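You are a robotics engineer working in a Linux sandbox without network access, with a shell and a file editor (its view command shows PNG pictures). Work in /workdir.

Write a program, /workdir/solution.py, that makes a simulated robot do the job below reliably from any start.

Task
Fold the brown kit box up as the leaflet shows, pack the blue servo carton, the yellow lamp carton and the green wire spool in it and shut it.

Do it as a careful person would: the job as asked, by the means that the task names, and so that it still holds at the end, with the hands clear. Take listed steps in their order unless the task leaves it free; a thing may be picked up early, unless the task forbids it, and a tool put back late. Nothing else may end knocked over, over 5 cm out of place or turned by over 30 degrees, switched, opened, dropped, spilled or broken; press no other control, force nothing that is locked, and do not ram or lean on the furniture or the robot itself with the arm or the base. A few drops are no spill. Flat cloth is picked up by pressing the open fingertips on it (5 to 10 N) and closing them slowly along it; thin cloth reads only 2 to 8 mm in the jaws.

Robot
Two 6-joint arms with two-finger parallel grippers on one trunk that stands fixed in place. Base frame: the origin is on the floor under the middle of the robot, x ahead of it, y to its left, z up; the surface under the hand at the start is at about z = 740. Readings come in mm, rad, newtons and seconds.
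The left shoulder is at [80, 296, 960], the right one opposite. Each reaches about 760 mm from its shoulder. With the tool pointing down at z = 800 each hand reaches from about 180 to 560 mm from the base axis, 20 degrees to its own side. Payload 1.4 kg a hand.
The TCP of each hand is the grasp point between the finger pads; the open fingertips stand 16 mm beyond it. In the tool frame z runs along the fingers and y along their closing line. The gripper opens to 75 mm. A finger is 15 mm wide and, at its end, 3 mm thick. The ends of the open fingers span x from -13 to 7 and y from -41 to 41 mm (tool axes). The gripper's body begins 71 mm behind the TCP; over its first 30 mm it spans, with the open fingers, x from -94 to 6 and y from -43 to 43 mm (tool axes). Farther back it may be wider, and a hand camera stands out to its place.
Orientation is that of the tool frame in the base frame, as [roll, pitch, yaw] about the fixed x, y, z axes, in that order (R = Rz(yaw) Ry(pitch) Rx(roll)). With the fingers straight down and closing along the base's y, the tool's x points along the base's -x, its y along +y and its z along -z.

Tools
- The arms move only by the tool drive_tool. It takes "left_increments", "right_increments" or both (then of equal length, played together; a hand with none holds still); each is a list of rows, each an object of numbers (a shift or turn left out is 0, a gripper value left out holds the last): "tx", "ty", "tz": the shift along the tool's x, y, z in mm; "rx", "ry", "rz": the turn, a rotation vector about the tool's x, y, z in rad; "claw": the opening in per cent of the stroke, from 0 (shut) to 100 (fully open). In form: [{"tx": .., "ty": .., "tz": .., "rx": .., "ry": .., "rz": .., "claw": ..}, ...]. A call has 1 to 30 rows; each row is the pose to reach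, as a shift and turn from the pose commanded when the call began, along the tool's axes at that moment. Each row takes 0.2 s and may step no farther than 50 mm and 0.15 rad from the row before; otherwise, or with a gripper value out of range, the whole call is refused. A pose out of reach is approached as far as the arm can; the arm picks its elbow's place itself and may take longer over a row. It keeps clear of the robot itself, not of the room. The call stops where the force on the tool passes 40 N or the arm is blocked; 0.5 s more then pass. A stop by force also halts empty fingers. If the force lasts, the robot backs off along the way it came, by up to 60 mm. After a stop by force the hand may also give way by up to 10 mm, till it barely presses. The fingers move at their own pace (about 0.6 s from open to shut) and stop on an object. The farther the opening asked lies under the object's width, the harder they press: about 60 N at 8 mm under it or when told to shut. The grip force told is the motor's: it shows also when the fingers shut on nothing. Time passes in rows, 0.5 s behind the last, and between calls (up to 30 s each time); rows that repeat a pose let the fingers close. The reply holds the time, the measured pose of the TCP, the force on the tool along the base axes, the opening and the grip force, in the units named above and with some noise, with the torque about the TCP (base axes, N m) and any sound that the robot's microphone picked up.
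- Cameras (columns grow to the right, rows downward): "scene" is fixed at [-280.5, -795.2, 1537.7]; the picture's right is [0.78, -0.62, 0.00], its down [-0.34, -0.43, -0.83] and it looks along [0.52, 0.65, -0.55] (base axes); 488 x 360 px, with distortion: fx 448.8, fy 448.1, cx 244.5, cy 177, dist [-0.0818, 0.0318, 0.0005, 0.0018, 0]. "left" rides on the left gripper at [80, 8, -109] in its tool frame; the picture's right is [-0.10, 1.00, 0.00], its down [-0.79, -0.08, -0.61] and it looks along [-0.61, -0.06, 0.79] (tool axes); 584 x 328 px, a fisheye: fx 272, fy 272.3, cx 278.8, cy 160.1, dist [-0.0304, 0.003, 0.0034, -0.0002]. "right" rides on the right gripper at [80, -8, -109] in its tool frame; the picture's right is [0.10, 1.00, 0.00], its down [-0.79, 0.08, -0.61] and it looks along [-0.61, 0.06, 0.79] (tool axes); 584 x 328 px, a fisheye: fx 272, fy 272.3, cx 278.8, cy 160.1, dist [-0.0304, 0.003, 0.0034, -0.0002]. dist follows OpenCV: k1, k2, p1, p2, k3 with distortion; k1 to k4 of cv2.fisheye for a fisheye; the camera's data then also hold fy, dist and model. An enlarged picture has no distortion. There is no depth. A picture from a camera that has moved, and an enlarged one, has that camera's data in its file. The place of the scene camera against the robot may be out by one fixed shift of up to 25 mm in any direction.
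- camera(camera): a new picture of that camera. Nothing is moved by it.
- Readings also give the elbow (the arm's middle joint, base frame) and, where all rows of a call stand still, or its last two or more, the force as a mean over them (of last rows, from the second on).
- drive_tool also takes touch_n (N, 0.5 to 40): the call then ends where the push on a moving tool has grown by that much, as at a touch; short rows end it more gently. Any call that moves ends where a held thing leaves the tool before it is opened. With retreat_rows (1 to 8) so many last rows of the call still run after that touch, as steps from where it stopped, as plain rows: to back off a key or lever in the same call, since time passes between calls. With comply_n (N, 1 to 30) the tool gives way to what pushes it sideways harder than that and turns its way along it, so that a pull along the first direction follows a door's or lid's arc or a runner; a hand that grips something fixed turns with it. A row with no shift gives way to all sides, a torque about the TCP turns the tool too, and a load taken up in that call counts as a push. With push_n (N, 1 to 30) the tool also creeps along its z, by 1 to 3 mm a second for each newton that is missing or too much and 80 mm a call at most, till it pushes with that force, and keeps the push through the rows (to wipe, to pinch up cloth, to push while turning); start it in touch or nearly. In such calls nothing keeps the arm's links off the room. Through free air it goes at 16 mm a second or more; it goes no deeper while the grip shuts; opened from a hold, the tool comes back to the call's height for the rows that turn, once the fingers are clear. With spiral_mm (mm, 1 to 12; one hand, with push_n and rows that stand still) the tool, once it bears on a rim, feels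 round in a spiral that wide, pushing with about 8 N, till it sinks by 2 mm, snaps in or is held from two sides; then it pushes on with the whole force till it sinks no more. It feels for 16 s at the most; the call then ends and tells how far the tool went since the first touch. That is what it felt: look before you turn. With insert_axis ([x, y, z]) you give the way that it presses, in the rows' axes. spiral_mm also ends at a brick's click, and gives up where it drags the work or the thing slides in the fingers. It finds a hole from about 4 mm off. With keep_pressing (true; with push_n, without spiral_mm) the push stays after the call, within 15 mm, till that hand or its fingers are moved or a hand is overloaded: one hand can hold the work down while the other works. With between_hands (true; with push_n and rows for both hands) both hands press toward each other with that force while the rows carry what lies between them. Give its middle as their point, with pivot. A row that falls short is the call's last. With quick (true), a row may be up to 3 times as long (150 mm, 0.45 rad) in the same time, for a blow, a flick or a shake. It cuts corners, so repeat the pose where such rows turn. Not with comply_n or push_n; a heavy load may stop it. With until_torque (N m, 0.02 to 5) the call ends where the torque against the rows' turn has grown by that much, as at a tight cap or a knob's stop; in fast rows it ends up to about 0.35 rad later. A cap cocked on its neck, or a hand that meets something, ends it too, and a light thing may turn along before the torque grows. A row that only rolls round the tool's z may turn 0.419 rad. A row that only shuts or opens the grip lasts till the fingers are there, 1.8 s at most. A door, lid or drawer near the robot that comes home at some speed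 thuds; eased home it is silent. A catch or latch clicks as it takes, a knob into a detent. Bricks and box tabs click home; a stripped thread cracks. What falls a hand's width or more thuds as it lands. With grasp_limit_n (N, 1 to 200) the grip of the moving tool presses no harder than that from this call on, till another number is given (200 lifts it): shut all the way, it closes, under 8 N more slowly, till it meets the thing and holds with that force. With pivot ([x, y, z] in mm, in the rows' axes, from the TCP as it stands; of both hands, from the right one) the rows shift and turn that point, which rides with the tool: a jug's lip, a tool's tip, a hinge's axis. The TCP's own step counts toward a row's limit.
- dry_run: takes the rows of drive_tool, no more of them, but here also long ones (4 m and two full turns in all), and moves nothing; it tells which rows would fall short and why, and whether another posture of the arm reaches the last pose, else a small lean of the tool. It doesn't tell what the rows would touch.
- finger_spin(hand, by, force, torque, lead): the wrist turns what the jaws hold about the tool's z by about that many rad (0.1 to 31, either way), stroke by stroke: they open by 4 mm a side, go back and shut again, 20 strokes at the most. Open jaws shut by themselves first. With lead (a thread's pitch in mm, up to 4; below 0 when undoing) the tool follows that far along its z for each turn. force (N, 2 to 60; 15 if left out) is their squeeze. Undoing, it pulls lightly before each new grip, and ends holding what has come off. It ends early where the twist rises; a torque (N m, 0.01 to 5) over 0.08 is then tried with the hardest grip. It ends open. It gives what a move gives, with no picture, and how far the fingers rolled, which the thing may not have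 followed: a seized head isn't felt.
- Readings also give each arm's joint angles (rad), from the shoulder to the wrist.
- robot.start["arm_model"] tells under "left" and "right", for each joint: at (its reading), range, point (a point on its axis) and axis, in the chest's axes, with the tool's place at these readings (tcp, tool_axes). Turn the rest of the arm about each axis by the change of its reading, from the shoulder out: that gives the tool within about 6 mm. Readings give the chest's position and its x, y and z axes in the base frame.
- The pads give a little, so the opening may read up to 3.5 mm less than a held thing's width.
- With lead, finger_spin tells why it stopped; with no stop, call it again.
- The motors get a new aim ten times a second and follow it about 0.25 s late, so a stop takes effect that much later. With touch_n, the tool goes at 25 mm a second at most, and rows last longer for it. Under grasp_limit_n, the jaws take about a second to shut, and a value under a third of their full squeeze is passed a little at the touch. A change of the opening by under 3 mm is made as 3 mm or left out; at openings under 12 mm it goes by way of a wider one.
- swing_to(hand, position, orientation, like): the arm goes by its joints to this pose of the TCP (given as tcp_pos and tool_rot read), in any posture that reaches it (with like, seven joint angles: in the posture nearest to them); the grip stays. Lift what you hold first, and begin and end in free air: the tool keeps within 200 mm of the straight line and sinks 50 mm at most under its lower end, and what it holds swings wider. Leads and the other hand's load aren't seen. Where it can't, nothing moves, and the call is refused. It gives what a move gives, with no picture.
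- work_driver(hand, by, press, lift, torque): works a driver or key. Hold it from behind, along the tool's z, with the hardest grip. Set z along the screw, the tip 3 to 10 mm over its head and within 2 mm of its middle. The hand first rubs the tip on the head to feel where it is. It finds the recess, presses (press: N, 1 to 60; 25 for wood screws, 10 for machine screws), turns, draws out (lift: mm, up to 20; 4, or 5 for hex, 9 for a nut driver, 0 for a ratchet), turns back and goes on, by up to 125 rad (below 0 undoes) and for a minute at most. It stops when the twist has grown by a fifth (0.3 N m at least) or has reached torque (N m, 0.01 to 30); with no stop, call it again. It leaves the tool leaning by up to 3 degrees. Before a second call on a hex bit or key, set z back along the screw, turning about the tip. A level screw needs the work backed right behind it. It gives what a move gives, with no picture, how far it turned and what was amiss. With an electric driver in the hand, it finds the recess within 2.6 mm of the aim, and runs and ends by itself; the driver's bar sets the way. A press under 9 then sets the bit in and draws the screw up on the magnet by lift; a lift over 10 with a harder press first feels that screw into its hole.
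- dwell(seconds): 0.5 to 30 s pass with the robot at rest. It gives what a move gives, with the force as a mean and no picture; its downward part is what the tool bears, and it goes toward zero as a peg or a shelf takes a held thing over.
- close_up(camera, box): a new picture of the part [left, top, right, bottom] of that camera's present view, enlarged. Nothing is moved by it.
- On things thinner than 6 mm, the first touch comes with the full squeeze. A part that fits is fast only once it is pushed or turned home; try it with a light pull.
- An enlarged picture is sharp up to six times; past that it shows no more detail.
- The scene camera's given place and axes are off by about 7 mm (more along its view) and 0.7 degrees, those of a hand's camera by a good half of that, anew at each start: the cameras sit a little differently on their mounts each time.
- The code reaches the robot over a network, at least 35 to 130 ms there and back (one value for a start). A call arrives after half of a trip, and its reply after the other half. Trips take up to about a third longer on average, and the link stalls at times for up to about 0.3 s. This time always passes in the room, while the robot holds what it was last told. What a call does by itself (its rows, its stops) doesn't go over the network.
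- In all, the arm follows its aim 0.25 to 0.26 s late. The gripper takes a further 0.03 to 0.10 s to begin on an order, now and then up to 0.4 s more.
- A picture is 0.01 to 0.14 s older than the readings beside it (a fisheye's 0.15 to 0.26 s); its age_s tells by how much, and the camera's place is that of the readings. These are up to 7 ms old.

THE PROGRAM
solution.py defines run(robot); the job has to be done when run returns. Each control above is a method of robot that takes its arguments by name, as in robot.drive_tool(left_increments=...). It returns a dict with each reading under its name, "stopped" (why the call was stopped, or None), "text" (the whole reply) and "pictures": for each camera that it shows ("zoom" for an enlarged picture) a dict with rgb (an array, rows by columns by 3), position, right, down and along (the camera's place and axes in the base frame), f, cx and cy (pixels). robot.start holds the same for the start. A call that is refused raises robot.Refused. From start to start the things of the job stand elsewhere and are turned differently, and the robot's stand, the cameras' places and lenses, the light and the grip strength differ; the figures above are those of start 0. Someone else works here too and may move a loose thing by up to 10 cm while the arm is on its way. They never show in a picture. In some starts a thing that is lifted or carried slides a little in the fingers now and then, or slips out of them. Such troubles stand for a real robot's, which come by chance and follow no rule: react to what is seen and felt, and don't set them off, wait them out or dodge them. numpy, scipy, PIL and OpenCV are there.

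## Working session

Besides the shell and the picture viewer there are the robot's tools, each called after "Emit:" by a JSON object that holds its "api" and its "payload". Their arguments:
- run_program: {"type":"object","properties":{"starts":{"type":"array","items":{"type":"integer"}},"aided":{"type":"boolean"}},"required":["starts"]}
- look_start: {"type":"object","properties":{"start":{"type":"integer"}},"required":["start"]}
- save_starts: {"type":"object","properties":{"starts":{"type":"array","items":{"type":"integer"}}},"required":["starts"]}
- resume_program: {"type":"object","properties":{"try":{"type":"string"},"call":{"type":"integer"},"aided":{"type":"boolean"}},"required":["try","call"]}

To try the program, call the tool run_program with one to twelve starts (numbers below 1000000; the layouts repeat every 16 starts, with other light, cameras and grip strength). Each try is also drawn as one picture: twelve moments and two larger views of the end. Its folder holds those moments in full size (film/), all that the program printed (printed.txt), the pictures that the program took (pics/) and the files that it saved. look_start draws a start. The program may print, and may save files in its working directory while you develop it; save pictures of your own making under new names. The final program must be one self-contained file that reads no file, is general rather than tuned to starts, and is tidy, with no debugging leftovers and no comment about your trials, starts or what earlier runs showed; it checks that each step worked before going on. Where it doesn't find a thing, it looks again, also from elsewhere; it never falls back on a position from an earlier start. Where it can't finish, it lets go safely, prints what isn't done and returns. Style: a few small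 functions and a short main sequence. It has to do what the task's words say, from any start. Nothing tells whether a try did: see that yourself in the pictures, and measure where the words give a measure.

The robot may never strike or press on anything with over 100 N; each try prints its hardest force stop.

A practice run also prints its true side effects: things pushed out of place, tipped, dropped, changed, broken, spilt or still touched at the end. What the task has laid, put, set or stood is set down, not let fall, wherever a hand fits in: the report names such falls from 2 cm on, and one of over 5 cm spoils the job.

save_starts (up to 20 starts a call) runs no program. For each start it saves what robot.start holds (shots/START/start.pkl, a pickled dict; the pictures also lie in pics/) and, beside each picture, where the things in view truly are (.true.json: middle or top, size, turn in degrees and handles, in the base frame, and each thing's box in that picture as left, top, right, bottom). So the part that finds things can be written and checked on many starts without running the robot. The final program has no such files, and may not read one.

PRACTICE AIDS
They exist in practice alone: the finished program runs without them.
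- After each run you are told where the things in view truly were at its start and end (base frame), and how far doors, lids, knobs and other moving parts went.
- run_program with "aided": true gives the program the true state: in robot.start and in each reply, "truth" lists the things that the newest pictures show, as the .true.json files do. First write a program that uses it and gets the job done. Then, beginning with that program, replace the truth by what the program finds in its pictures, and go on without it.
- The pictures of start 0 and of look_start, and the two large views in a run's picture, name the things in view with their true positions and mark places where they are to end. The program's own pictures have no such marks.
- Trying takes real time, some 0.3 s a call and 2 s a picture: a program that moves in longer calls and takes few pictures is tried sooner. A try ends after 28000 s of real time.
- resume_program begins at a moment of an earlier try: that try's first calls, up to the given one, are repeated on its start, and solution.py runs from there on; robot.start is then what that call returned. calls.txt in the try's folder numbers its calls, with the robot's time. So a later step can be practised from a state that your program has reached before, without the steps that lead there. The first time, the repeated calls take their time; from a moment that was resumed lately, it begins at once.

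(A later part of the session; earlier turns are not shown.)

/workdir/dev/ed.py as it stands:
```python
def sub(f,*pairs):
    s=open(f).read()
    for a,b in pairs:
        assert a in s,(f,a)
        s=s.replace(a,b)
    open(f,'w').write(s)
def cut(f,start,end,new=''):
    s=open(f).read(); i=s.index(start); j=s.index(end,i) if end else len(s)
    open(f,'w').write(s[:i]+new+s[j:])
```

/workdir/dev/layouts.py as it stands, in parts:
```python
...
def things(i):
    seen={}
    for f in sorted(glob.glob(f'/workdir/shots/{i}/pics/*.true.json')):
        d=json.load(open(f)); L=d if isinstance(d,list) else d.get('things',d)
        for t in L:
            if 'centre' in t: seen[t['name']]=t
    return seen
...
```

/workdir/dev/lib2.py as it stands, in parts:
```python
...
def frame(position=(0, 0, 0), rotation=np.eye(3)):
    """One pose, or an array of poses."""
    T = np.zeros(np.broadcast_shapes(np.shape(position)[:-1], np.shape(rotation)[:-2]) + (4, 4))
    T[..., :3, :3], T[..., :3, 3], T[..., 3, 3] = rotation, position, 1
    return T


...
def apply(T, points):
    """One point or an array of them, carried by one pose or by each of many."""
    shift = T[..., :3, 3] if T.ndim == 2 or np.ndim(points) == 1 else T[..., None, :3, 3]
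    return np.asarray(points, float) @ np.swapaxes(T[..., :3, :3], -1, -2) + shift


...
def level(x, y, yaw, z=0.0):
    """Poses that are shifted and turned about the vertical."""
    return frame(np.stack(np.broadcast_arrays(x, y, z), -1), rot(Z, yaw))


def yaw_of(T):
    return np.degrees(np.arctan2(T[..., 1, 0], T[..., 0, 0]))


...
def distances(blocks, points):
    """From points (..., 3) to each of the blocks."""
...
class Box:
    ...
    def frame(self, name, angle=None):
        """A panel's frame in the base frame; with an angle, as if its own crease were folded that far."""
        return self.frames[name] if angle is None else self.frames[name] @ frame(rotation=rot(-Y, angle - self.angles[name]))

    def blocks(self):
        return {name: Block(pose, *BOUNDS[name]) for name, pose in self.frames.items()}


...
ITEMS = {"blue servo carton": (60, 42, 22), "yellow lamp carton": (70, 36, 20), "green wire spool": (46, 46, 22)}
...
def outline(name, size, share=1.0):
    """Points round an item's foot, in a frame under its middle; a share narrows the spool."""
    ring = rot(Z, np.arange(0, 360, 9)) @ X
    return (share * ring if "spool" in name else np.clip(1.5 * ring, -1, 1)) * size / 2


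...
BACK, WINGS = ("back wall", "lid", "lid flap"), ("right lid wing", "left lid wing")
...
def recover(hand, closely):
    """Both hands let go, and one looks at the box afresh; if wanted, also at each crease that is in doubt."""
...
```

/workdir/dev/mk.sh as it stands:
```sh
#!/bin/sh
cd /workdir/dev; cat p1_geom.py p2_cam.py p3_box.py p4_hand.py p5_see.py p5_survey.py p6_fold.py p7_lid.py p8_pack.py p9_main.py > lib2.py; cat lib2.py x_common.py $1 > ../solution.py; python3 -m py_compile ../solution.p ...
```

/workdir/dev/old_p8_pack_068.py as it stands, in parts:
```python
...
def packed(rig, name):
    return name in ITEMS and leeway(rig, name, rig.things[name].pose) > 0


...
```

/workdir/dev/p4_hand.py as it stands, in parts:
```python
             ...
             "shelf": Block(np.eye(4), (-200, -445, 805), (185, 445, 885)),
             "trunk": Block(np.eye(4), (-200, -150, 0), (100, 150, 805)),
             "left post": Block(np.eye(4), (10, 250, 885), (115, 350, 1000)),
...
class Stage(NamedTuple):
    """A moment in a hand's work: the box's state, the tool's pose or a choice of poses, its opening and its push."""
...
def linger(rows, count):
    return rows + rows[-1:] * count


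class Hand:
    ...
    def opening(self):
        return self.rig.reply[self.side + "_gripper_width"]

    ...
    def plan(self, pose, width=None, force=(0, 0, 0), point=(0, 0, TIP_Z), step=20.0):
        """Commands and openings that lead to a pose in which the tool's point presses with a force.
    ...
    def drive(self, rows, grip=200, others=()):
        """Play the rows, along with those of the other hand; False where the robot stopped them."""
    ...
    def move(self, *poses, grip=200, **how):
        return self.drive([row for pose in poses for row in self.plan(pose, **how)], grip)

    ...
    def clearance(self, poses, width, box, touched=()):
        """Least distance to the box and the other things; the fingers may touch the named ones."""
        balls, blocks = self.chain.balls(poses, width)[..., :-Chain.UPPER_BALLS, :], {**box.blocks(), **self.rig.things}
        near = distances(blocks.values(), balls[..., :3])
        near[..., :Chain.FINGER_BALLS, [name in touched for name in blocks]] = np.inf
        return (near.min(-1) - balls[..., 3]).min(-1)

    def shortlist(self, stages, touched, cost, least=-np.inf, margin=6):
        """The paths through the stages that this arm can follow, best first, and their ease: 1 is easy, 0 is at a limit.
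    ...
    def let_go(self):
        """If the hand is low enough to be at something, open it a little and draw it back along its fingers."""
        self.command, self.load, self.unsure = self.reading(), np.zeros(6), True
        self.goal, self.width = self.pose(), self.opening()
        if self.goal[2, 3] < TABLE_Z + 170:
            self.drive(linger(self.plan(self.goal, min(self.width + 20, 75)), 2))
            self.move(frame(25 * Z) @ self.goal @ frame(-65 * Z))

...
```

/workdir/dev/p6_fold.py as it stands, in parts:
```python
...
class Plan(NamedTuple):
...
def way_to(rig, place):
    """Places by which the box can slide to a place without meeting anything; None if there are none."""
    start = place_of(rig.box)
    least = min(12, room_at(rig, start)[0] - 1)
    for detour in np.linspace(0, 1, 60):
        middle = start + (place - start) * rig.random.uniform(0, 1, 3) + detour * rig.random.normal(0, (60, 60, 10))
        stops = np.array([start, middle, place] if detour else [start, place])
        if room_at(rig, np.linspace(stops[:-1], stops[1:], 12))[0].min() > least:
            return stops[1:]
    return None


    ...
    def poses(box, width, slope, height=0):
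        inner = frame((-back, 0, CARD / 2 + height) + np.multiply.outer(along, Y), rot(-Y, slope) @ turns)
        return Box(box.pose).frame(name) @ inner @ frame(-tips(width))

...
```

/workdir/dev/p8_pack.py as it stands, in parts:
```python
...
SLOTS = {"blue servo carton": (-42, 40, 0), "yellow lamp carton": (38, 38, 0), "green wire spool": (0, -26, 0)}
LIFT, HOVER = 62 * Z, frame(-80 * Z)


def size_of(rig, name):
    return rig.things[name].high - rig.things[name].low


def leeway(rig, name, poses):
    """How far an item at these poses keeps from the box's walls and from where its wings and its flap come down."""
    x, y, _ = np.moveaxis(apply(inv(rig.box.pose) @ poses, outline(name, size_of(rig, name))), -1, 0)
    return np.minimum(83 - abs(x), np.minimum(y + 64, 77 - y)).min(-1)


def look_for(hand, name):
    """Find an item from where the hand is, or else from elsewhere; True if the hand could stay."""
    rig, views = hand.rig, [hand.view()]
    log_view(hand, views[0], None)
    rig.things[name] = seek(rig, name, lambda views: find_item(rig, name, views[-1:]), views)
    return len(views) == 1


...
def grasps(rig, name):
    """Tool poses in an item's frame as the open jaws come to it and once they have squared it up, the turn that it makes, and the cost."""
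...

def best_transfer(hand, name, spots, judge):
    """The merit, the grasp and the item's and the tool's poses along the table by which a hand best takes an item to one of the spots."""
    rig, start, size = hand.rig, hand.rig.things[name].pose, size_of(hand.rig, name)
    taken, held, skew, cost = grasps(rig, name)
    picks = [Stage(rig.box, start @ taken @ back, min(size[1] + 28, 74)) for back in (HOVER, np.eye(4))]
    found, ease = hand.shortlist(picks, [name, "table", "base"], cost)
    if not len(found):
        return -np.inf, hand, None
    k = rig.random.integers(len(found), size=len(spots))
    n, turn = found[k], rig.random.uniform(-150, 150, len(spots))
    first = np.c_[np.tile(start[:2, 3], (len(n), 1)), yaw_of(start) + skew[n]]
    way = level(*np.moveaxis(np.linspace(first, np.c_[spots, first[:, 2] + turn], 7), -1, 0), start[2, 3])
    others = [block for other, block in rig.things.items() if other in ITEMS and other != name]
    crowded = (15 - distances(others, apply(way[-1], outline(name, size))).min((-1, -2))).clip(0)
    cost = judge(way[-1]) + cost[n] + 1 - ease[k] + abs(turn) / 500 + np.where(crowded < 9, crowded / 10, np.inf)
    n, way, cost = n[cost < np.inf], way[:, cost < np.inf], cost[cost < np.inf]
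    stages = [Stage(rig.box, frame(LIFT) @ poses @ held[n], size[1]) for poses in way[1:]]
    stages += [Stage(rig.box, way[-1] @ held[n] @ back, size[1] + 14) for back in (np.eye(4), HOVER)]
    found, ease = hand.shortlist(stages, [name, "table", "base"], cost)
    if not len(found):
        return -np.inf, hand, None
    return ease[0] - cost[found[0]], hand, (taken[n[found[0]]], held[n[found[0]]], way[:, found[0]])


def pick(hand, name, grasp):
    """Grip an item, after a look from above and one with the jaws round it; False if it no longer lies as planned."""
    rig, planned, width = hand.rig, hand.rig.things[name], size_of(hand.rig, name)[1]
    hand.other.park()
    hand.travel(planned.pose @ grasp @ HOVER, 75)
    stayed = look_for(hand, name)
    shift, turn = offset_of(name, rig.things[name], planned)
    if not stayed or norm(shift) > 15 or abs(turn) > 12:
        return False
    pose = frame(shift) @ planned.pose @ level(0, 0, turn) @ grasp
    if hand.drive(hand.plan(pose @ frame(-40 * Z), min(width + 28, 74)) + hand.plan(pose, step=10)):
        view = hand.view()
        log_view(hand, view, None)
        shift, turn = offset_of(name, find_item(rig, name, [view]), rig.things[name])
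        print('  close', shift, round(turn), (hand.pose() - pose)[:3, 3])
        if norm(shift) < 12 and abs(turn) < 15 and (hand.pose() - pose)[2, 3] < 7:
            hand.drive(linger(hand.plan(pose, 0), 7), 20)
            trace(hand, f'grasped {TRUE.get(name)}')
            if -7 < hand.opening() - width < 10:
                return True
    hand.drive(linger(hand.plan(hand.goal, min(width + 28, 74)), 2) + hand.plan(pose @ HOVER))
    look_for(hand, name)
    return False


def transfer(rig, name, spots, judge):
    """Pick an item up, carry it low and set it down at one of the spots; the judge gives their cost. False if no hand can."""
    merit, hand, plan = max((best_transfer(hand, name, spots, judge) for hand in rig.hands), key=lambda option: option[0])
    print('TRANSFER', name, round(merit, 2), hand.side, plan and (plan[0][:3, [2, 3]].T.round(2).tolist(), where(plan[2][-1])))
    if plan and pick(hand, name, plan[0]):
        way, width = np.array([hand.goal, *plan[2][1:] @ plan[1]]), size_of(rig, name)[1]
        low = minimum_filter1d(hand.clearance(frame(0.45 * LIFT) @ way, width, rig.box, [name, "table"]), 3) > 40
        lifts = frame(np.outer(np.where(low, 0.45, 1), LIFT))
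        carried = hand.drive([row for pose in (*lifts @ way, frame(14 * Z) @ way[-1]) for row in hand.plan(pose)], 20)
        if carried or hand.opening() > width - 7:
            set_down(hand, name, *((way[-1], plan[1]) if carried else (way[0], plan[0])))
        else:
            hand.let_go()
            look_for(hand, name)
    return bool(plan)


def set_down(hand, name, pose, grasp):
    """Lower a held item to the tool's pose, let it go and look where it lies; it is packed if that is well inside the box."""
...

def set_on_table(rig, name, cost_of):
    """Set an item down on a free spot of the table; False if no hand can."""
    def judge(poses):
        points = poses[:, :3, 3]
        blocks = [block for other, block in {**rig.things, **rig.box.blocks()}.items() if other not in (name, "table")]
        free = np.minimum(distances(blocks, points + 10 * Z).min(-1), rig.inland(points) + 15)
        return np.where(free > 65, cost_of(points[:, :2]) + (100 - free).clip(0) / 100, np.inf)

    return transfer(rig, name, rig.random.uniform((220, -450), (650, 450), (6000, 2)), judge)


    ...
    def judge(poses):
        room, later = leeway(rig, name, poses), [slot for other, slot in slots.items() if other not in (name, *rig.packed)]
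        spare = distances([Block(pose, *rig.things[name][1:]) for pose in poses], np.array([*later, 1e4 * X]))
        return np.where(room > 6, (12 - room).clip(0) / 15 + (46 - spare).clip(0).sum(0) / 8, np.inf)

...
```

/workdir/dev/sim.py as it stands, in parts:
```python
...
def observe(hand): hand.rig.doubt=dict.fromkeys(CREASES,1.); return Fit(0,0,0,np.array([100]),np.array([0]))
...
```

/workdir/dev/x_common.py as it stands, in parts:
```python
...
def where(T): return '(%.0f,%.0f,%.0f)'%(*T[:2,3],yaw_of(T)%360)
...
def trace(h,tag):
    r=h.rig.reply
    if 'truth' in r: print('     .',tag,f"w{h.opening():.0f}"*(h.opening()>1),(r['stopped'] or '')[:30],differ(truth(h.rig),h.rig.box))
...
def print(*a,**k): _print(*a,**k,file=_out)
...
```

View /workdir/runs/068_start2/film.png

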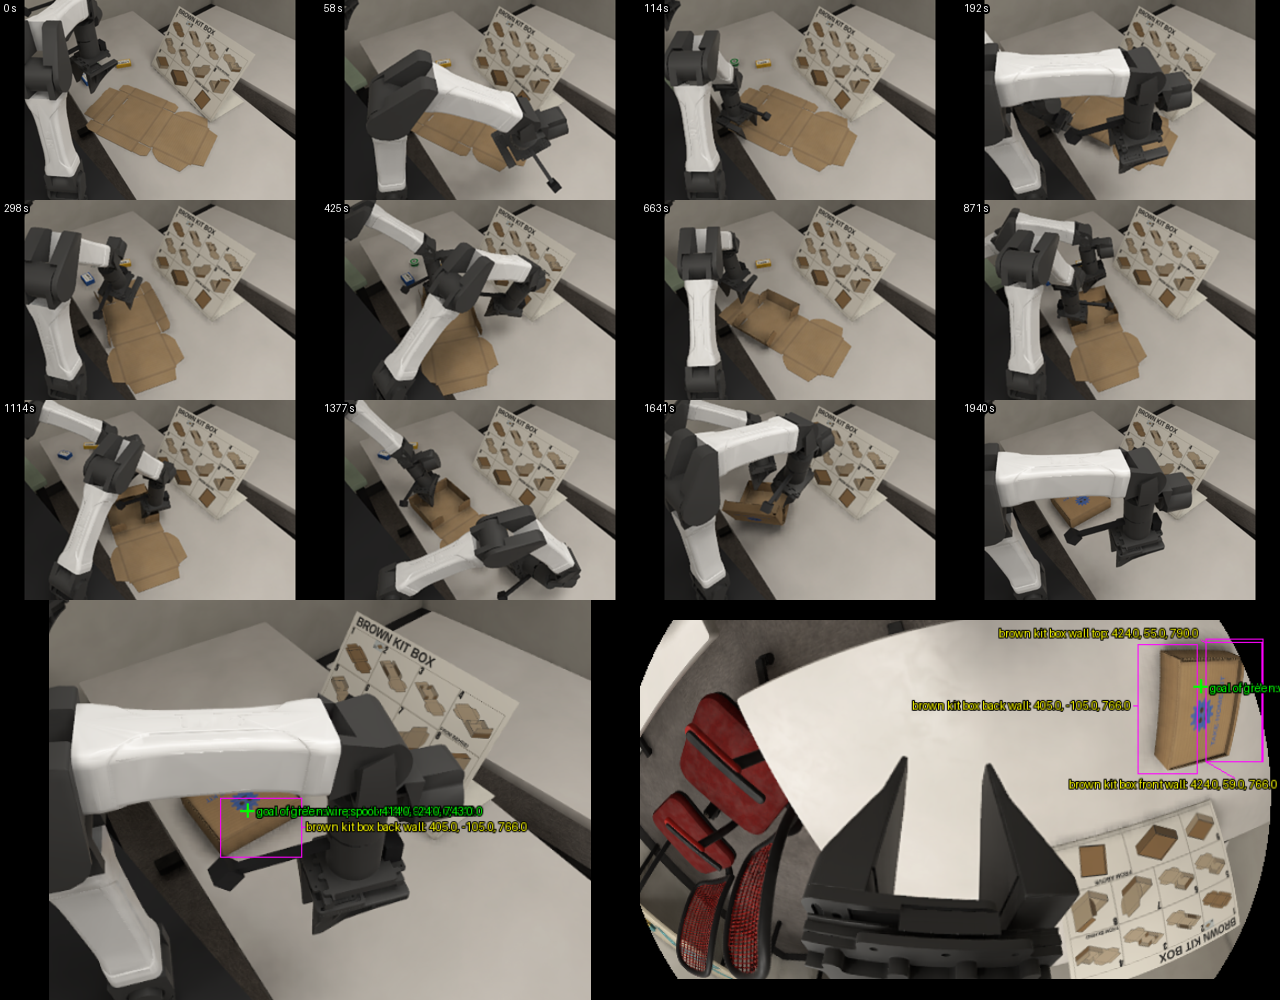

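```bash
cd /workdir/dev; export OMP_NUM_THREADS=1; cat > e2.py <<'EOF'
from ed import *
sub('p4_hand.py',("(-200, -150, 0), (100, 150, 805)","(-200, -110, 0), (80, 110, 805)"))
sub('p6_fold.py',('''    for detour in np.linspace(0, 1, 60):
        middle = start + (place - start) * rig.random.uniform(0, 1, 3) + detour * rig.random.normal(0, (60, 60, 10))
        stops = np.array([start, middle, place] if detour else [start, place])
''','''    for trial in range(150):
        count = (trial > 0) + (trial > 50)
        bends = start + (place - start) * np.sort(rig.random.uniform(0, 1, (count, 3)), 0) + min(trial / 50, 1) * rig.random.normal(0, (60, 60, 10), (count, 3))
        stops = np.array([start, *bends, place])
'''))
cut('p8_pack.py','def best_transfer','def pick(','''def best_transfer(hand, name, spots, judge):
    """The best way for a hand to take an item to one of the spots; the judge gives their cost."""
    rig, start, size = hand.rig, hand.rig.things[name].pose, size_of(hand.rig, name)
    taken, held, skew, cost = grasps(rig, name)
    picks = [Stage(rig.box, start @ taken @ back, min(size[1] + 28, 74)) for back in (HOVER, np.eye(4))]
    found, ease = hand.shortlist(picks, [name, "table", "base"], cost)
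    if not len(found):
        return Transfer()
    k = rig.random.integers(len(found), size=len(spots))
    n, turn, lift = found[k], rig.random.uniform(-150, 150, len(spots)), rig.random.choice(LIFTS[1:], len(spots))
    first = np.c_[np.tile(start[:2, 3], (len(n), 1)), yaw_of(start) + skew[n]]
    way = level(*np.moveaxis(np.linspace(first, np.c_[spots, first[:, 2] + turn], 7), -1, 0), start[2, 3])
    others = [block for other, block in rig.things.items() if other in ITEMS and other != name]
    crowded = (15 - distances(others, apply(way[-1], outline(name, size))).min((-1, -2))).clip(0)
    cost = judge(way[-1]) + cost[n] + 1 - ease[k] + abs(turn) / 500 + (lift - LIFTS[1]) / 80 + crowded / 10
    keep = (cost < np.inf) & (crowded < 9) & (headroom(rig, way[1:], lift).min(0) > 0)
    n, way, lift, cost = n[keep], way[:, keep], lift[keep], cost[keep]
    tools = np.array([start @ taken[n], *way[1:] @ held[n]])
    stages = [Stage(rig.box, poses, size[1]) for poses in frame(np.outer(lift, Z)) @ tools]
    stages += [Stage(rig.box, tools[-1] @ back, size[1] + 14) for back in (np.eye(4), HOVER)]
    found, ease = hand.shortlist(stages, [name, "table", "base"], cost)
    return Transfer(ease[0] - cost[found[0]], hand, taken[n[found[0]]], way[:, found[0]], tools[:, found[0]], lift[found[0]]) if len(found) else Transfer()


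''')
cut('p8_pack.py','def transfer(','def set_on_table','''def set_down(hand, name, place, tool):
    """Lower a held item to its place, let it go and look where it lies; it is packed if that is well inside the box."""
    rig, width = hand.rig, size_of(hand.rig, name)[1]
    hand.drive(hand.plan(frame(14 * Z) @ tool) + linger(hand.plan(tool, step=5), 1), 20)
    trace(hand, f'set {TRUE.get(name)}')
    held, rig.things[name] = hand.opening() > width - 7, rig.things[name]._replace(pose=place)
    hand.drive(linger(hand.plan(tool, max(hand.opening(), width) + 12), 2) + hand.plan(tool @ HOVER) + hand.plan(hand.goal, 75))
    observe(hand)
    look_for(hand, name)
    if held and leeway(rig, name, rig.things[name].pose) > 0:
        rig.packed.add(name)


def transfer(rig, name, spots, judge):
    """Pick an item up, carry it as low as can be and set it down at one of the spots; False if no hand can."""
    merit, hand, grasp, way, tools, lift = max((best_transfer(hand, name, spots, judge) for hand in rig.hands), key=lambda plan: plan.merit)
    print('TRANSFER', name, round(merit, 2), hand and (hand.side, lift, grasp[:3, [2, 3]].T.round(2).tolist(), where(way[-1])))
    if hand and pick(hand, name, grasp):
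        tools[0], width, lifts = hand.goal, size_of(rig, name)[1], np.full(len(way), lift)
        for lower in LIFTS[LIFTS < lift][::-1]:
            free = np.minimum(hand.clearance(frame(lower * Z) @ tools, width, rig.box, [name, "table"]) - 40, headroom(rig, way, lower))
            lifts[minimum_filter1d(free, 3) > 0] = lower
        if hand.move(*frame(np.outer(lifts, Z)) @ tools, grip=20):
            set_down(hand, name, way[-1], tools[-1])
        elif hand.opening() > width - 7:
            hand.move(frame(lift * Z) @ tools[0], grip=20)
            set_down(hand, name, way[0], tools[0])
        else:
            hand.let_go()
            look_for(hand, name)
    return hand is not None


''')
sub('p8_pack.py',('''LIFT, HOVER = 62 * Z, frame(-80 * Z)

''','''LIFTS, HOVER = np.array([28, 60, 110, 175]), frame(-80 * Z)


class Transfer(NamedTuple):
    """How a hand takes an item somewhere: its grasp in the item's frame, the item's and the tool's poses along the table, and the lift."""
    merit: float = -np.inf
    hand: Hand = None
    grasp: np.ndarray = None
    way: np.ndarray = None
    tools: np.ndarray = None
    lift: float = 0

'''),('''def look_for(''','''def headroom(rig, poses, lift):
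    """How far an item that is lifted from these poses keeps from the lid and the leaflet."""
    tall = [rig.things["leaflet"], *(rig.box.blocks()[name] for name in (*BACK[1:], *WINGS))]
    return distances(tall, poses[..., :3, 3] + np.multiply.outer(lift + 10, Z)).min(-1) - 48


def look_for('''),("(6000, 2)","(9000, 2)"))
EOF
python3 e2.py; ./mk.sh x24.py; (timeout 560 python3 sim.py 12 13 > o1.txt 2>&1 &); timeout 560 python3 sim.py 4 > o2.txt 2>&1; sleep 15; cat o1.txt o2.txt
```

```text
12  PRls:0.8r PRls:0.8r PRls:0.8r PRls:0.8r TUls:-0.3l PUls:X>[350,-167,162]~:0.1r PRrs:0.9r PRrs:0.9r PRrs:0.9r TUrs:X>[387,-135,157]~:-0.0r PUrs:X Tg0.94:X>[406,-46,179]~:-0.1l PUlbe:-0.5r>[371,-110,167]~:-0.2r PUrfe:-0.1l PUrbe:X>[364,-191,198]~:0.2r PUlfe:-0.3l PRiw:0.3r PRiw:0.4r PRiw:0.7r RO:-0.8l>[402,-30,175]~:-0.4l SE:0.9l PRlf:1.0r PRlf:1.0r PRlf:1.0r RAL:0.5r TWrlw:X>[423,31,53]~~:-0.1l TWllw:X>[406,-31,136]~~:0.4r TWlf:X>[419,-29,107]~:0.5l:X>[410,-20,175]~:0.6r Tb-3.08 Ty-0.27 Tg0.89 SH:0.6r MARK end t821 cpu187
4  PRrs:1.0r PRrs:1.0r PRrs:1.0r TUrs:0.1r PUrs:0.6l PRls:1.0r PRls:1.0r PRls:1.0r TUls:-0.2r PUls:X>[286,-137,144]~:0.3r PUlbe:-0.8r PUrfe:0.0l PUrbe:X Tg-1.61:X Tb-0.95:X Ty-3.31:X:X !TROUBLE the work is out of reach! PUrbe:X Tg-1.26:X Ty-2.58:X Tb-0.89:X:X !TROUBLE the work is out of reach! PUrbe:X>[462,16,136]~~:-1.3l PUlfe:X>[317,-66,155]~:-0.8l PRiw:0.8r PRiw:0.8r PRiw:0.8r RO:-1.1l>[372,-13,163]~:0.1l SE:1.0l PRlf:0.8r PRlf:0.8r PRlf:0.8r RAL:X Ty-3.16:X Tg-1.9:X Tb-0.84:X:X>[384,-42,-9]~~~~:0.5l TWrlw:X>[447,5,51]~:-0.1l TWllw:X>[429,-27,130]~~:0.4r TWlf:X>[431,-15,108]~:0.4l:X>[410,-5,162]~:0.4r Tb-1.02 Ty-1.35 Tg-0.14 SH:0.4r MARK end t1065 cpu221
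```

```bash
cd /workdir/dev; cat o1.txt; pkill -f sim.py
```

```text
12  PRls:0.8r PRls:0.8r PRls:0.8r PRls:0.8r TUls:-0.3l PUls:X>[350,-167,162]~:0.1r PRrs:0.9r PRrs:0.9r PRrs:0.9r TUrs:X>[387,-135,157]~:-0.0r PUrs:X Tg0.94:X>[406,-46,179]~:-0.1l PUlbe:-0.5r>[371,-110,167]~:-0.2r PUrfe:-0.1l PUrbe:X>[364,-191,198]~:0.2r PUlfe:-0.3l PRiw:0.3r PRiw:0.4r PRiw:0.7r RO:-0.8l>[402,-30,175]~:-0.4l SE:0.9l PRlf:1.0r PRlf:1.0r PRlf:1.0r RAL:0.5r TWrlw:X>[423,31,53]~~:-0.1l TWllw:X>[406,-31,136]~~:0.4r TWlf:X>[419,-29,107]~:0.5l:X>[410,-20,175]~:0.6r Tb-3.08 Ty-0.27 Tg0.89 SH:0.6r MARK end t821 cpu187
```

Emit:
{"api": "run_program", "payload": {"starts": [0,1,3,4,6,7,9,11,12,13,14,15], "aided": true}}

```text
start 0: the program ran to its end; ended at 1832 s after 831 calls; force stops 0; side effects: none; picture: runs/071_start0/film.png
truly, at the start (base frame, mm): brown kit box middle [432.0, -23.0, 741.0], turned 163.0 degrees; blue servo carton middle [386.0, 298.0, 751.0], turned 152.0 degrees; brown kit box inside top [432.0, -25.0, 743.0], turned 163.0 degrees; yellow lamp carton middle [528.0, 266.0, 750.0], turned -165.0 degrees; green wire spool middle [699.0, 191.0, 751.0], turned -28.0 degrees; brown kit box right back ear middle [290.0, -89.0, 741.0], turned to 0.0 degrees (shut 90.0, open 0.0); brown kit box right side middle [322.0, 11.0, 741.0], turned to 0.0 degrees (shut 90.0, open 0.0); brown kit box right front ear middle [354.0, 114.0, 741.0], turned to -0.0 degrees (shut 90.0, open 0.0); brown kit box right lid wing middle [269.0, -192.0, 741.0], turned to 0.0 degrees (shut 90.0, open 0.0); brown kit box back wall middle [400.0, -124.0, 741.0], turned to -0.0 degrees (shut 90.0, open 0.0); brown kit box inner wall middle [480.0, 129.0,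 741.0], turned to 0.0 degrees (shut 90.0, open 0.0); brown kit box wall top middle [472.0, 104.0, 741.0], turned to -0.0 degrees (shut 90.0, open 0.0); brown kit box lid middle [370.0, -220.0, 741.0], turned to 0.0 degrees (shut 90.0, open 0.0); brown kit box front wall middle [464.0, 77.0, 741.0], turned to -0.0 degrees (shut 90.0, open 0.0); brown kit box left back ear middle [511.0, -158.0, 741.0], turned to 0.0 degrees (shut 90.0, open 0.0); brown kit box left side middle [542.0, -58.0, 741.0], turned to 0.0 degrees (shut 90.0, open 0.0)
truly, at the end (base frame, mm): brown kit box middle [464.0, -44.0, 741.0], turned 113.0 degrees; blue servo carton middle [458.0, -96.0, 754.0], turned 36.0 degrees; brown kit box inside top [462.0, -44.0, 743.0], turned 113.0 degrees; yellow lamp carton middle [413.0, -34.0, 753.0], turned 127.0 degrees; green wire spool middle [455.0, -15.0, 754.0], turned -170.0 degrees; brown kit box right side middle [428.0, 40.0, 766.0], turned to 90.6 degrees (shut 90.0, open 0.0); brown kit box right back ear middle [368.0, -15.0, 765.0], turned to 94.3 degrees (shut 90.0, open 0.0); brown kit box wall top middle [536.0, -13.0, 789.0], turned to 93.8 degrees (shut 90.0, open 0.0); brown kit box right lid wing middle [267.0, -32.0, 813.0], turned to 85.5 degrees (shut 90.0, open 0.0); brown kit box inner wall middle [532.0, -14.0, 765.0], turned to 85.4 degrees (shut 90.0, open 0.0); brown kit box right front ear middle [511.0, 44.0, 765.0], turned to 89.6 degrees (shut 90.0, open 0.0); brown kit box left back ear middle [418.0, -134.0, 766.0], turned to 91.3 degrees (shut 90.0, open 0.0); brown kit box left side middle [500.0, -128.0, 766.0], turned to 89.6 degrees (shut 90.0, open 0.0); brown kit box front wall middle [539.0, -11.0, 766.0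], turned to 89.4 degrees (shut 90.0, open 0.0); brown kit box back wall middle [367.0, -86.0, 744.0], turned to 5.7 degrees (shut 90.0, open 0.0); brown kit box lid middle [293.0, -117.0, 798.0], turned to 36.5 degrees (shut 90.0, open 0.0)
truly, parts that move: brown kit box right back ear turns from 90 (shut) to 0 (open) degrees: 0 at the start, -76.1 to 159.7 on the way, 94.3 at the end; brown kit box right side turns from 90 (shut) to 0 (open) degrees: 0 at the start, 0 to 160.1 on the way, 90.6 at the end; brown kit box right front ear turns from 90 (shut) to 0 (open) degrees: -0 at the start, -76.1 to 164 on the way, 89.6 at the end; brown kit box right lid wing turns from 90 (shut) to 0 (open) degrees: 0 at the start, 0 to 150.7 on the way, 85.5 at the end; brown kit box back wall turns from 90 (shut) to 0 (open) degrees: -0 at the start, -0.3 to 90.7 on the way, 5.7 at the end; brown kit box inner wall turns from 90 (shut) to 0 (open) degrees: 0 at the start, 0 to 110.7 on the way, 85.4 at the end; brown kit box wall top turns from 90 (shut) to 0 (open) degrees: -0 at the start, -0 to 98.7 on the way, 93.8 at the end; brown kit box lid turns from 90 (shut) to 0 (open) degrees: 0 at the start, -0.5 to 74.4 on the way, 36.5 at the end

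start 1: the program ran to its end; ended at 1687 s after 788 calls; force stops 0; side effects: none; picture: runs/071_start1/film.png
truly, at the start (base frame, mm): brown kit box middle [490.0, -44.0, 741.0], turned 172.0 degrees; blue servo carton middle [516.0, 226.0, 751.0], turned -73.0 degrees; brown kit box inside top [489.0, -46.0, 743.0], turned 172.0 degrees; yellow lamp carton middle [592.0, 302.0, 750.0], turned 87.0 degrees; green wire spool middle [703.0, 174.0, 751.0], turned 74.0 degrees; brown kit box right back ear middle [360.0, -132.0, 741.0], turned to 0.0 degrees (shut 90.0, open 0.0); brown kit box right side middle [375.0, -27.0, 741.0], turned to 0.0 degrees (shut 90.0, open 0.0); brown kit box right lid wing middle [355.0, -236.0, 741.0], turned to 0.0 degrees (shut 90.0, open 0.0); brown kit box back wall middle [474.0, -149.0, 741.0], turned to -0.0 degrees (shut 90.0, open 0.0); brown kit box right front ear middle [391.0, 79.0, 741.0], turned to -0.0 degrees (shut 90.0, open 0.0); brown kit box lid middle [460.0, -248.0, 741.0], turned to 0.0 degrees (shut 90.0, open 0.0); brown kit box front wall middle [505.0, 60.0, 741.0], turned to -0.0 degrees (shut 90.0, open 0.0); folded orange t-shirt middle [41.0, 588.0, 771.0], turned 1.0 degrees; brown kit box wall top middle [509.0, 88.0, 741.0], turned to -0.0 degrees (shut 90.0, open 0.0); folded orange t-shirt middle [38.0, 580.0, 750.0], turned -1.0 degrees; brown kit box inner wall middle [513.0, 114.0, 741.0], turned to 0.0 degrees (shut 90.0, open 0.0)
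truly, at the end (base frame, mm): brown kit box middle [403.0, -11.0, 741.0], turned 174.0 degrees; blue servo carton middle [437.0, -45.0, 754.0], turned -66.0 degrees; brown kit box inside top [403.0, -13.0, 743.0], turned 174.0 degrees; brown kit box right back ear middle [332.0, -83.0, 766.0], turned to 89.4 degrees (shut 90.0, open 0.0); brown kit box back wall middle [396.0, -93.0, 766.0], turned to 87.5 degrees (shut 90.0, open 0.0); brown kit box right front ear middle [349.0, 73.0, 766.0], turned to 89.6 degrees (shut 90.0, open 0.0); brown kit box wall top middle [411.0, 67.0, 789.0], turned to 92.0 degrees (shut 90.0, open 0.0); brown kit box left back ear middle [460.0, -95.0, 766.0], turned to 89.4 degrees (shut 90.0, open 0.0); brown kit box front wall middle [411.0, 71.0, 766.0], turned to 89.4 degrees (shut 90.0, open 0.0); brown kit box inner wall middle [411.0, 64.0, 766.0], turned to 87.1 degrees (shut 90.0, open 0.0); brown kit box lid flap middle [410.0, 59.0, 766.0], turned to 85.6 degrees (shut 90.0, open 0.0)
truly, parts that move: brown kit box right back ear turns from 90 (shut) to 0 (open) degrees: 0 at the start, -75.1 to 160.8 on the way, 89.4 at the end; brown kit box right side turns from 90 (shut) to 0 (open) degrees: 0 at the start, 0 to 159.8 on the way, 89.5 at the end; brown kit box right lid wing turns from 90 (shut) to 0 (open) degrees: 0 at the start, 0 to 151.8 on the way, 87.9 at the end; brown kit box back wall turns from 90 (shut) to 0 (open) degrees: -0 at the start, -0.6 to 90.6 on the way, 87.5 at the end; brown kit box right front ear turns from 90 (shut) to 0 (open) degrees: -0 at the start, -75.2 to 164.4 on the way, 89.6 at the end; brown kit box lid turns from 90 (shut) to 0 (open) degrees: 0 at the start, -0.5 to 94.1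 on the way, 94.1 at the end; brown kit box front wall turns from 90 (shut) to 0 (open) degrees: -0 at the start, -0.4 to 90.8 on the way, 89.4 at the end; brown kit box wall top turns from 90 (shut) to 0 (open) degrees: -0 at the start, -0 to 98.4 on the way, 92 at the end

start 3: the program ran to its end; ended at 1646 s after 738 calls; force stops 0; side effects: none; picture: runs/071_start3/film.png
truly, at the start (base frame, mm): brown kit box middle [404.0, -113.0, 741.0], turned 167.0 degrees; blue servo carton middle [562.0, 172.0, 751.0], turned -151.0 degrees; brown kit box inside top [404.0, -115.0, 743.0], turned 167.0 degrees; yellow lamp carton middle [562.0, 286.0, 750.0], turned 54.0 degrees; green wire spool middle [420.0, 173.0, 751.0], turned -69.0 degrees; brown kit box right side middle [292.0, -87.0, 741.0], turned to 0.0 degrees (shut 90.0, open 0.0); brown kit box right front ear middle [317.0, 18.0, 741.0], turned to -0.0 degrees (shut 90.0, open 0.0); brown kit box front wall middle [429.0, -10.0, 741.0], turned to -0.0 degrees (shut 90.0, open 0.0); brown kit box right back ear middle [268.0, -189.0, 741.0], turned to 0.0 degrees (shut 90.0, open 0.0); brown kit box wall top middle [435.0, 16.0, 741.0], turned to -0.0 degrees (shut 90.0, open 0.0); brown kit box back wall middle [380.0, -216.0, 741.0], turned to -0.0 degrees (shut 90.0, open 0.0); brown kit box inner wall middle [441.0, 43.0, 741.0], turned to 0.0 degrees (shut 90.0, open 0.0); brown kit box left side middle [517.0, -140.0, 741.0], turned to 0.0 degrees (shut 90.0, open 0.0); brown kit box left front ear middle [542.0, -35.0, 741.0], turned to -0.0 degrees (shut 90.0, open 0.0); brown kit box right lid wing middle [254.0, -293.0, 741.0], turned to 0.0 degrees (shut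 90.0, open 0.0); brown kit box left back ear middle [493.0, -242.0, 741.0], turned to 0.0 degrees (shut 90.0, open 0.0)
truly, at the end (base frame, mm): brown kit box middle [413.0, -12.0, 741.0], turned 174.0 degrees; brown kit box inside top [412.0, -14.0, 743.0], turned 174.0 degrees; brown kit box back wall middle [404.0, -95.0, 766.0], turned to 87.5 degrees (shut 90.0, open 0.0); brown kit box wall top middle [420.0, 66.0, 789.0], turned to 94.5 degrees (shut 90.0, open 0.0); brown kit box left back ear middle [469.0, -97.0, 766.0], turned to 89.4 degrees (shut 90.0, open 0.0); brown kit box front wall middle [421.0, 69.0, 766.0], turned to 89.4 degrees (shut 90.0, open 0.0)
truly, parts that move: brown kit box right side turns from 90 (shut) to 0 (open) degrees: 0 at the start, 0 to 160.3 on the way, 89.8 at the end; brown kit box right front ear turns from 90 (shut) to 0 (open) degrees: -0 at the start, -76.6 to 164 on the way, 89.6 at the end; brown kit box front wall turns from 90 (shut) to 0 (open) degrees: -0 at the start, -0.2 to 90.7 on the way, 89.4 at the end; brown kit box right back ear turns from 90 (shut) to 0 (open) degrees: 0 at the start, -76.6 to 163.3 on the way, 89.4 at the end; brown kit box wall top turns from 90 (shut) to 0 (open) degrees: -0 at the start, -0 to 98.6 on the way, 94.5 at the end; brown kit box back wall turns from 90 (shut) to 0 (open) degrees: -0 at the start, -0.6 to 90.7 on the way, 87.5 at the end; brown kit box inner wall turns from 90 (shut) to 0 (open) degrees: 0 at the start, -1.5 to 109.8 on the way, 84.6 at the end; brown kit box left side turns from 90 (shut) to 0 (open) degrees: 0 at the start, 0 to 159.7 on the way, 89.8 at the end

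start 4: the program ran to its end; ended at 2179 s after 953 calls; force stops 1, the hardest at 40 N; side effects: none; picture: runs/071_start4/film.png
truly, at the start (base frame, mm): brown kit box middle [353.0, -169.0, 741.0], turned 99.0 degrees; blue servo carton middle [555.0, 88.0, 751.0], turned 178.0 degrees; brown kit box inside top [351.0, -170.0, 743.0], turned 99.0 degrees; yellow lamp carton middle [606.0, -60.0, 750.0], turned -84.0 degrees; green wire spool middle [462.0, 25.0, 751.0], turned 73.0 degrees; brown kit box left side middle [370.0, -284.0, 741.0], turned to 0.0 degrees (shut 90.0, open 0.0); brown kit box left back ear middle [266.0, -299.0, 741.0], turned to 0.0 degrees (shut 90.0, open 0.0); brown kit box back wall middle [248.0, -185.0, 741.0], turned to -0.0 degrees (shut 90.0, open 0.0); box leaflet middle [492.0, -411.0, 873.0], turned -143.0 degrees; brown kit box left front ear middle [476.0, -267.0, 741.0], turned to -0.0 degrees (shut 90.0, open 0.0); brown kit box front wall middle [457.0, -153.0, 741.0], turned to -0.0 degrees (shut 90.0, open 0.0); brown kit box wall top middle [484.0, -149.0, 741.0], turned to -0.0 degrees (shut 90.0, open 0.0); brown kit box left lid wing middle [162.0, -305.0, 741.0], turned to 0.0 degrees (shut 90.0, open 0.0); brown kit box right side middle [335.0, -55.0, 741.0], turned to 0.0 degrees (shut 90.0, open 0.0); brown kit box right back ear middle [231.0, -71.0, 741.0], turned to 0.0 degrees (shut 90.0, open 0.0); brown kit box lid middle [149.0, -201.0, 741.0], turned to 0.0 degrees (shut 90.0, open 0.0)
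truly, at the end (base frame, mm): brown kit box middle [314.0, 2.0, 741.0], turned 174.0 degrees; blue servo carton middle [364.0, -32.0, 754.0], turned 93.0 degrees; brown kit box inside top [313.0, 0.0, 743.0], turned 174.0 degrees; yellow lamp carton middle [373.0, -38.0, 775.0], turned 102.0 degrees; green wire spool middle [397.0, 43.0, 766.0], turned -95.0 degrees; brown kit box left side middle [405.0, -7.0, 766.0], turned to 89.2 degrees (shut 90.0, open 0.0); brown kit box wall top middle [321.0, 80.0, 790.0], turned to 87.2 degrees (shut 90.0, open 0.0); brown kit box inner wall middle [321.0, 76.0, 766.0], turned to 91.9 degrees (shut 90.0, open 0.0); brown kit box front wall middle [322.0, 83.0, 766.0], turned to 89.4 degrees (shut 90.0, open 0.0); brown kit box left back ear middle [370.0, -84.0, 766.0], turned to 85.3 degrees (shut 90.0, open 0.0); brown kit box right front ear middle [259.0, 86.0, 766.0], turned to 89.6 degrees (shut 90.0, open 0.0); brown kit box back wall middle [304.0, -98.0, 757.0], turned to 39.2 degrees (shut 90.0, open 0.0); brown kit box left lid wing middle [388.0, -149.0, 850.0], turned to 84.7 degrees (shut 90.0, open 0.0); brown kit box right side middle [222.0, 11.0, 766.0], turned to 89.8 degrees (shut 90.0, open 0.0); brown kit box right back ear middle [242.0, -70.0, 766.0], turned to 89.8 degrees (shut 90.0, open 0.0); brown kit box lid middle [298.0, -155.0, 838.0], turned to 20.4 degrees (shut 90.0, open 0.0)
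truly, parts that move: brown kit box left side turns from 90 (shut) to 0 (open) degrees: 0 at the start, 0 to 160.9 on the way, 89.2 at the end; brown kit box left back ear turns from 90 (shut) to 0 (open) degrees: 0 at the start, -78.6 to 164.3 on the way, 85.3 at the end; brown kit box back wall turns from 90 (shut) to 0 (open) degrees: -0 at the start, -1 to 88.4 on the way, 39.2 at the end; brown kit box left front ear turns from 90 (shut) to 0 (open) degrees: -0 at the start, -78.6 to 158.7 on the way, 89.6 at the end; brown kit box front wall turns from 90 (shut) to 0 (open) degrees: -0 at the start, -0.1 to 90.7 on the way, 89.4 at the end; brown kit box wall top turns from 90 (shut) to 0 (open) degrees: -0 at the start, -0.1 to 98.8 on the way, 87.2 at the end; brown kit box left lid wing turns from 90 (shut) to 0 (open) degrees: 0 at the start, 0 to 150.1 on the way, 84.7 at the end; brown kit box right side turns from 90 (shut) to 0 (open) degrees: 0 at the start, 0 to 159.9 on the way, 89.8 at the end

start 6: the program ran to its end; ended at 1748 s after 758 calls; force stops 0; side effects: none; picture: runs/071_start6/film.png
truly, at the start (base frame, mm): brown kit box middle [330.0, 0.0, 741.0], turned 154.0 degrees; blue servo carton middle [562.0, 170.0, 751.0], turned 124.0 degrees; brown kit box inside top [329.0, -1.0, 743.0], turned 154.0 degrees; yellow lamp carton middle [436.0, 298.0, 750.0], turned -97.0 degrees; green wire spool middle [446.0, 217.0, 751.0], turned -89.0 degrees; brown kit box right side middle [226.0, 51.0, 741.0], turned to 0.0 degrees (shut 90.0, open 0.0); brown kit box back wall middle [283.0, -95.0, 741.0], turned to -0.0 degrees (shut 90.0, open 0.0); brown kit box right back ear middle [180.0, -43.0, 741.0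], turned to 0.0 degrees (shut 90.0, open 0.0); brown kit box front wall middle [377.0, 95.0, 741.0], turned to -0.0 degrees (shut 90.0, open 0.0); brown kit box right front ear middle [274.0, 148.0, 741.0], turned to -0.0 degrees (shut 90.0, open 0.0); brown kit box left side middle [434.0, -51.0, 741.0], turned to 0.0 degrees (shut 90.0, open 0.0); brown kit box lid middle [238.0, -185.0, 741.0], turned to 0.0 degrees (shut 90.0, open 0.0); brown kit box wall top middle [389.0, 119.0, 741.0], turned to -0.0 degrees (shut 90.0, open 0.0); brown kit box left back ear middle [387.0, -145.0, 741.0], turned to 0.0 degrees (shut 90.0, open 0.0); brown kit box right lid wing middle [143.0, -141.0, 741.0], turned to 0.0 degrees (shut 90.0, open 0.0); brown kit box inner wall middle [401.0, 144.0, 741.0], turned to 0.0 degrees (shut 90.0, open 0.0)
truly, at the end (base frame, mm): brown kit box middle [408.0, -17.0, 741.0], turned 170.0 degrees; blue servo carton middle [440.0, -59.0, 754.0], turned 105.0 degrees; brown kit box inside top [408.0, -18.0, 743.0], turned 170.0 degrees; yellow lamp carton middle [513.0, 398.0, 750.0], turned -65.0 degrees; green wire spool middle [395.0, 447.0, 751.0], turned -102.0 degrees; brown kit box wall top middle [422.0, 61.0, 790.0], turned to 90.5 degrees (shut 90.0, open 0.0); brown kit box right front ear middle [360.0, 71.0, 766.0], turned to 89.6 degrees (shut 90.0, open 0.0); brown kit box front wall middle [422.0, 64.0, 766.0], turned to 89.4 degrees (shut 90.0, open 0.0); brown kit box inner wall middle [421.0, 57.0, 766.0], turned to 88.7 degrees (shut 90.0, open 0.0); brown kit box left front ear middle [483.0, 50.0, 766.0], turned to 89.6 degrees (shut 90.0, open 0.0); brown kit box right lid wing middle [296.0, -148.0, 847.0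], turned to 85.7 degrees (shut 90.0, open 0.0); brown kit box right side middle [318.0, -1.0, 766.0], turned to 89.2 degrees (shut 90.0, open 0.0); brown kit box lid flap middle [375.0, -211.0, 916.0], turned to 56.3 degrees (shut 90.0, open 0.0); brown kit box lid middle [381.0, -177.0, 834.0], turned to 18.6 degrees (shut 90.0, open 0.0); brown kit box right back ear middle [332.0, -80.0, 766.0], turned to 94.9 degrees (shut 90.0, open 0.0); brown kit box left side middle [499.0, -32.0, 766.0], turned to 89.4 degrees (shut 90.0, open 0.0)
truly, parts that move: brown kit box right side turns from 90 (shut) to 0 (open) degrees: 0 at the start, 0 to 160 on the way, 89.2 at the end; brown kit box back wall turns from 90 (shut) to 0 (open) degrees: -0 at the start, -0.1 to 90.6 on the way, 37.6 at the end; brown kit box right back ear turns from 90 (shut) to 0 (open) degrees: 0 at the start, -75.8 to 163 on the way, 94.9 at the end; brown kit box front wall turns from 90 (shut) to 0 (open) degrees: -0 at the start, -0.1 to 90.7 on the way, 89.4 at the end; brown kit box right front ear turns from 90 (shut) to 0 (open) degrees: -0 at the start, -75.8 to 162.3 on the way, 89.6 at the end; brown kit box left side turns from 90 (shut) to 0 (open) degrees: 0 at the start, 0 to 160 on the way, 89.4 at the end; brown kit box lid turns from 90 (shut) to 0 (open) degrees: 0 at the start, -0.3 to 46.4 on the way, 18.6 at the end; brown kit box wall top turns from 90 (shut) to 0 (open) degrees: -0 at the start, -0 to 98.5 on the way, 90.5 at the end

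start 7: the program ran to its end; ended at 1527 s after 707 calls; force stops 2, the hardest at 40 N; side effects: none; picture: runs/071_start7/film.png
truly, at the start (base frame, mm): brown kit box middle [428.0, -64.0, 741.0], turned 141.0 degrees; blue servo carton middle [525.0, 281.0, 751.0], turned -162.0 degrees; brown kit box inside top [426.0, -66.0, 743.0], turned 141.0 degrees; yellow lamp carton middle [551.0, 189.0, 750.0], turned -81.0 degrees; green wire spool middle [699.0, 155.0, 751.0], turned -24.0 degrees; brown kit box right back ear middle [272.0, -74.0, 741.0], turned to 0.0 degrees (shut 90.0, open 0.0); brown kit box back wall middle [361.0, -147.0, 741.0], turned to -0.0 degrees (shut 90.0, open 0.0); brown kit box right side middle [337.0, 8.0, 741.0], turned to 0.0 degrees (shut 90.0, open 0.0); brown kit box right lid wing middle [214.0, -162.0, 741.0], turned to 0.0 degrees (shut 90.0, open 0.0); brown kit box lid middle [298.0, -225.0, 741.0], turned to -0.0 degrees (shut 90.0, open 0.0); brown kit box left back ear middle [452.0, -219.0, 741.0], turned to 0.0 degrees (shut 90.0, open 0.0); brown kit box right front ear middle [405.0, 92.0, 741.0], turned to -0.0 degrees (shut 90.0, open 0.0); brown kit box left lid wing middle [379.0, -294.0, 741.0], turned to 0.0 degrees (shut 90.0, open 0.0); brown kit box left side middle [518.0, -137.0, 741.0], turned to 0.0 degrees (shut 90.0, open 0.0); brown kit box lid flap middle [238.0, -300.0, 741.0], turned to 0.0 degrees (shut 90.0, open 0.0); brown kit box front wall middle [494.0, 18.0, 741.0], turned to -0.0 degrees (shut 90.0, open 0.0)
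truly, at the end (base frame, mm): brown kit box middle [412.0, -15.0, 741.0], turned 174.0 degrees; blue servo carton middle [443.0, -59.0, 754.0], turned 94.0 degrees; brown kit box inside top [411.0, -17.0, 743.0], turned 174.0 degrees; yellow lamp carton middle [374.0, -36.0, 753.0], turned -52.0 degrees; brown kit box right back ear middle [339.0, -86.0, 766.0], turned to 89.4 degrees (shut 90.0, open 0.0); brown kit box back wall middle [403.0, -98.0, 766.0], turned to 87.4 degrees (shut 90.0, open 0.0); brown kit box right front ear middle [358.0, 69.0, 766.0], turned to 89.6 degrees (shut 90.0, open 0.0); brown kit box wall top middle [420.0, 63.0, 790.0], turned to 89.7 degrees (shut 90.0, open 0.0); brown kit box front wall middle [421.0, 66.0, 766.0], turned to 89.4 degrees (shut 90.0, open 0.0); brown kit box inner wall middle [420.0, 59.0, 766.0], turned to 89.5 degrees (shut 90.0, open 0.0)
truly, parts that move: brown kit box right back ear turns from 90 (shut) to 0 (open) degrees: 0 at the start, -74.7 to 160.8 on the way, 89.4 at the end; brown kit box back wall turns from 90 (shut) to 0 (open) degrees: -0 at the start, -0.7 to 90.6 on the way, 87.4 at the end; brown kit box right side turns from 90 (shut) to 0 (open) degrees: 0 at the start, 0 to 159.7 on the way, 89.4 at the end; brown kit box right lid wing turns from 90 (shut) to 0 (open) degrees: 0 at the start, 0 to 151.1 on the way, 87.8 at the end; brown kit box lid turns from 90 (shut) to 0 (open) degrees: -0 at the start, -0.3 to 93.7 on the way, 93.7 at the end; brown kit box left back ear turns from 90 (shut) to 0 (open) degrees: 0 at the start, -59.6 to 158 on the way, 89.4 at the end; brown kit box right front ear turns from 90 (shut) to 0 (open) degrees: -0 at the start, -74.7 to 160.2 on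 the way, 89.6 at the end; brown kit box left lid wing turns from 90 (shut) to 0 (open) degrees: 0 at the start, 0 to 151 on the way, 87.8 at the end

start 9: the program ran to its end; ended at 1557 s after 730 calls; force stops 0; side effects: none; picture: runs/071_start9/film.png
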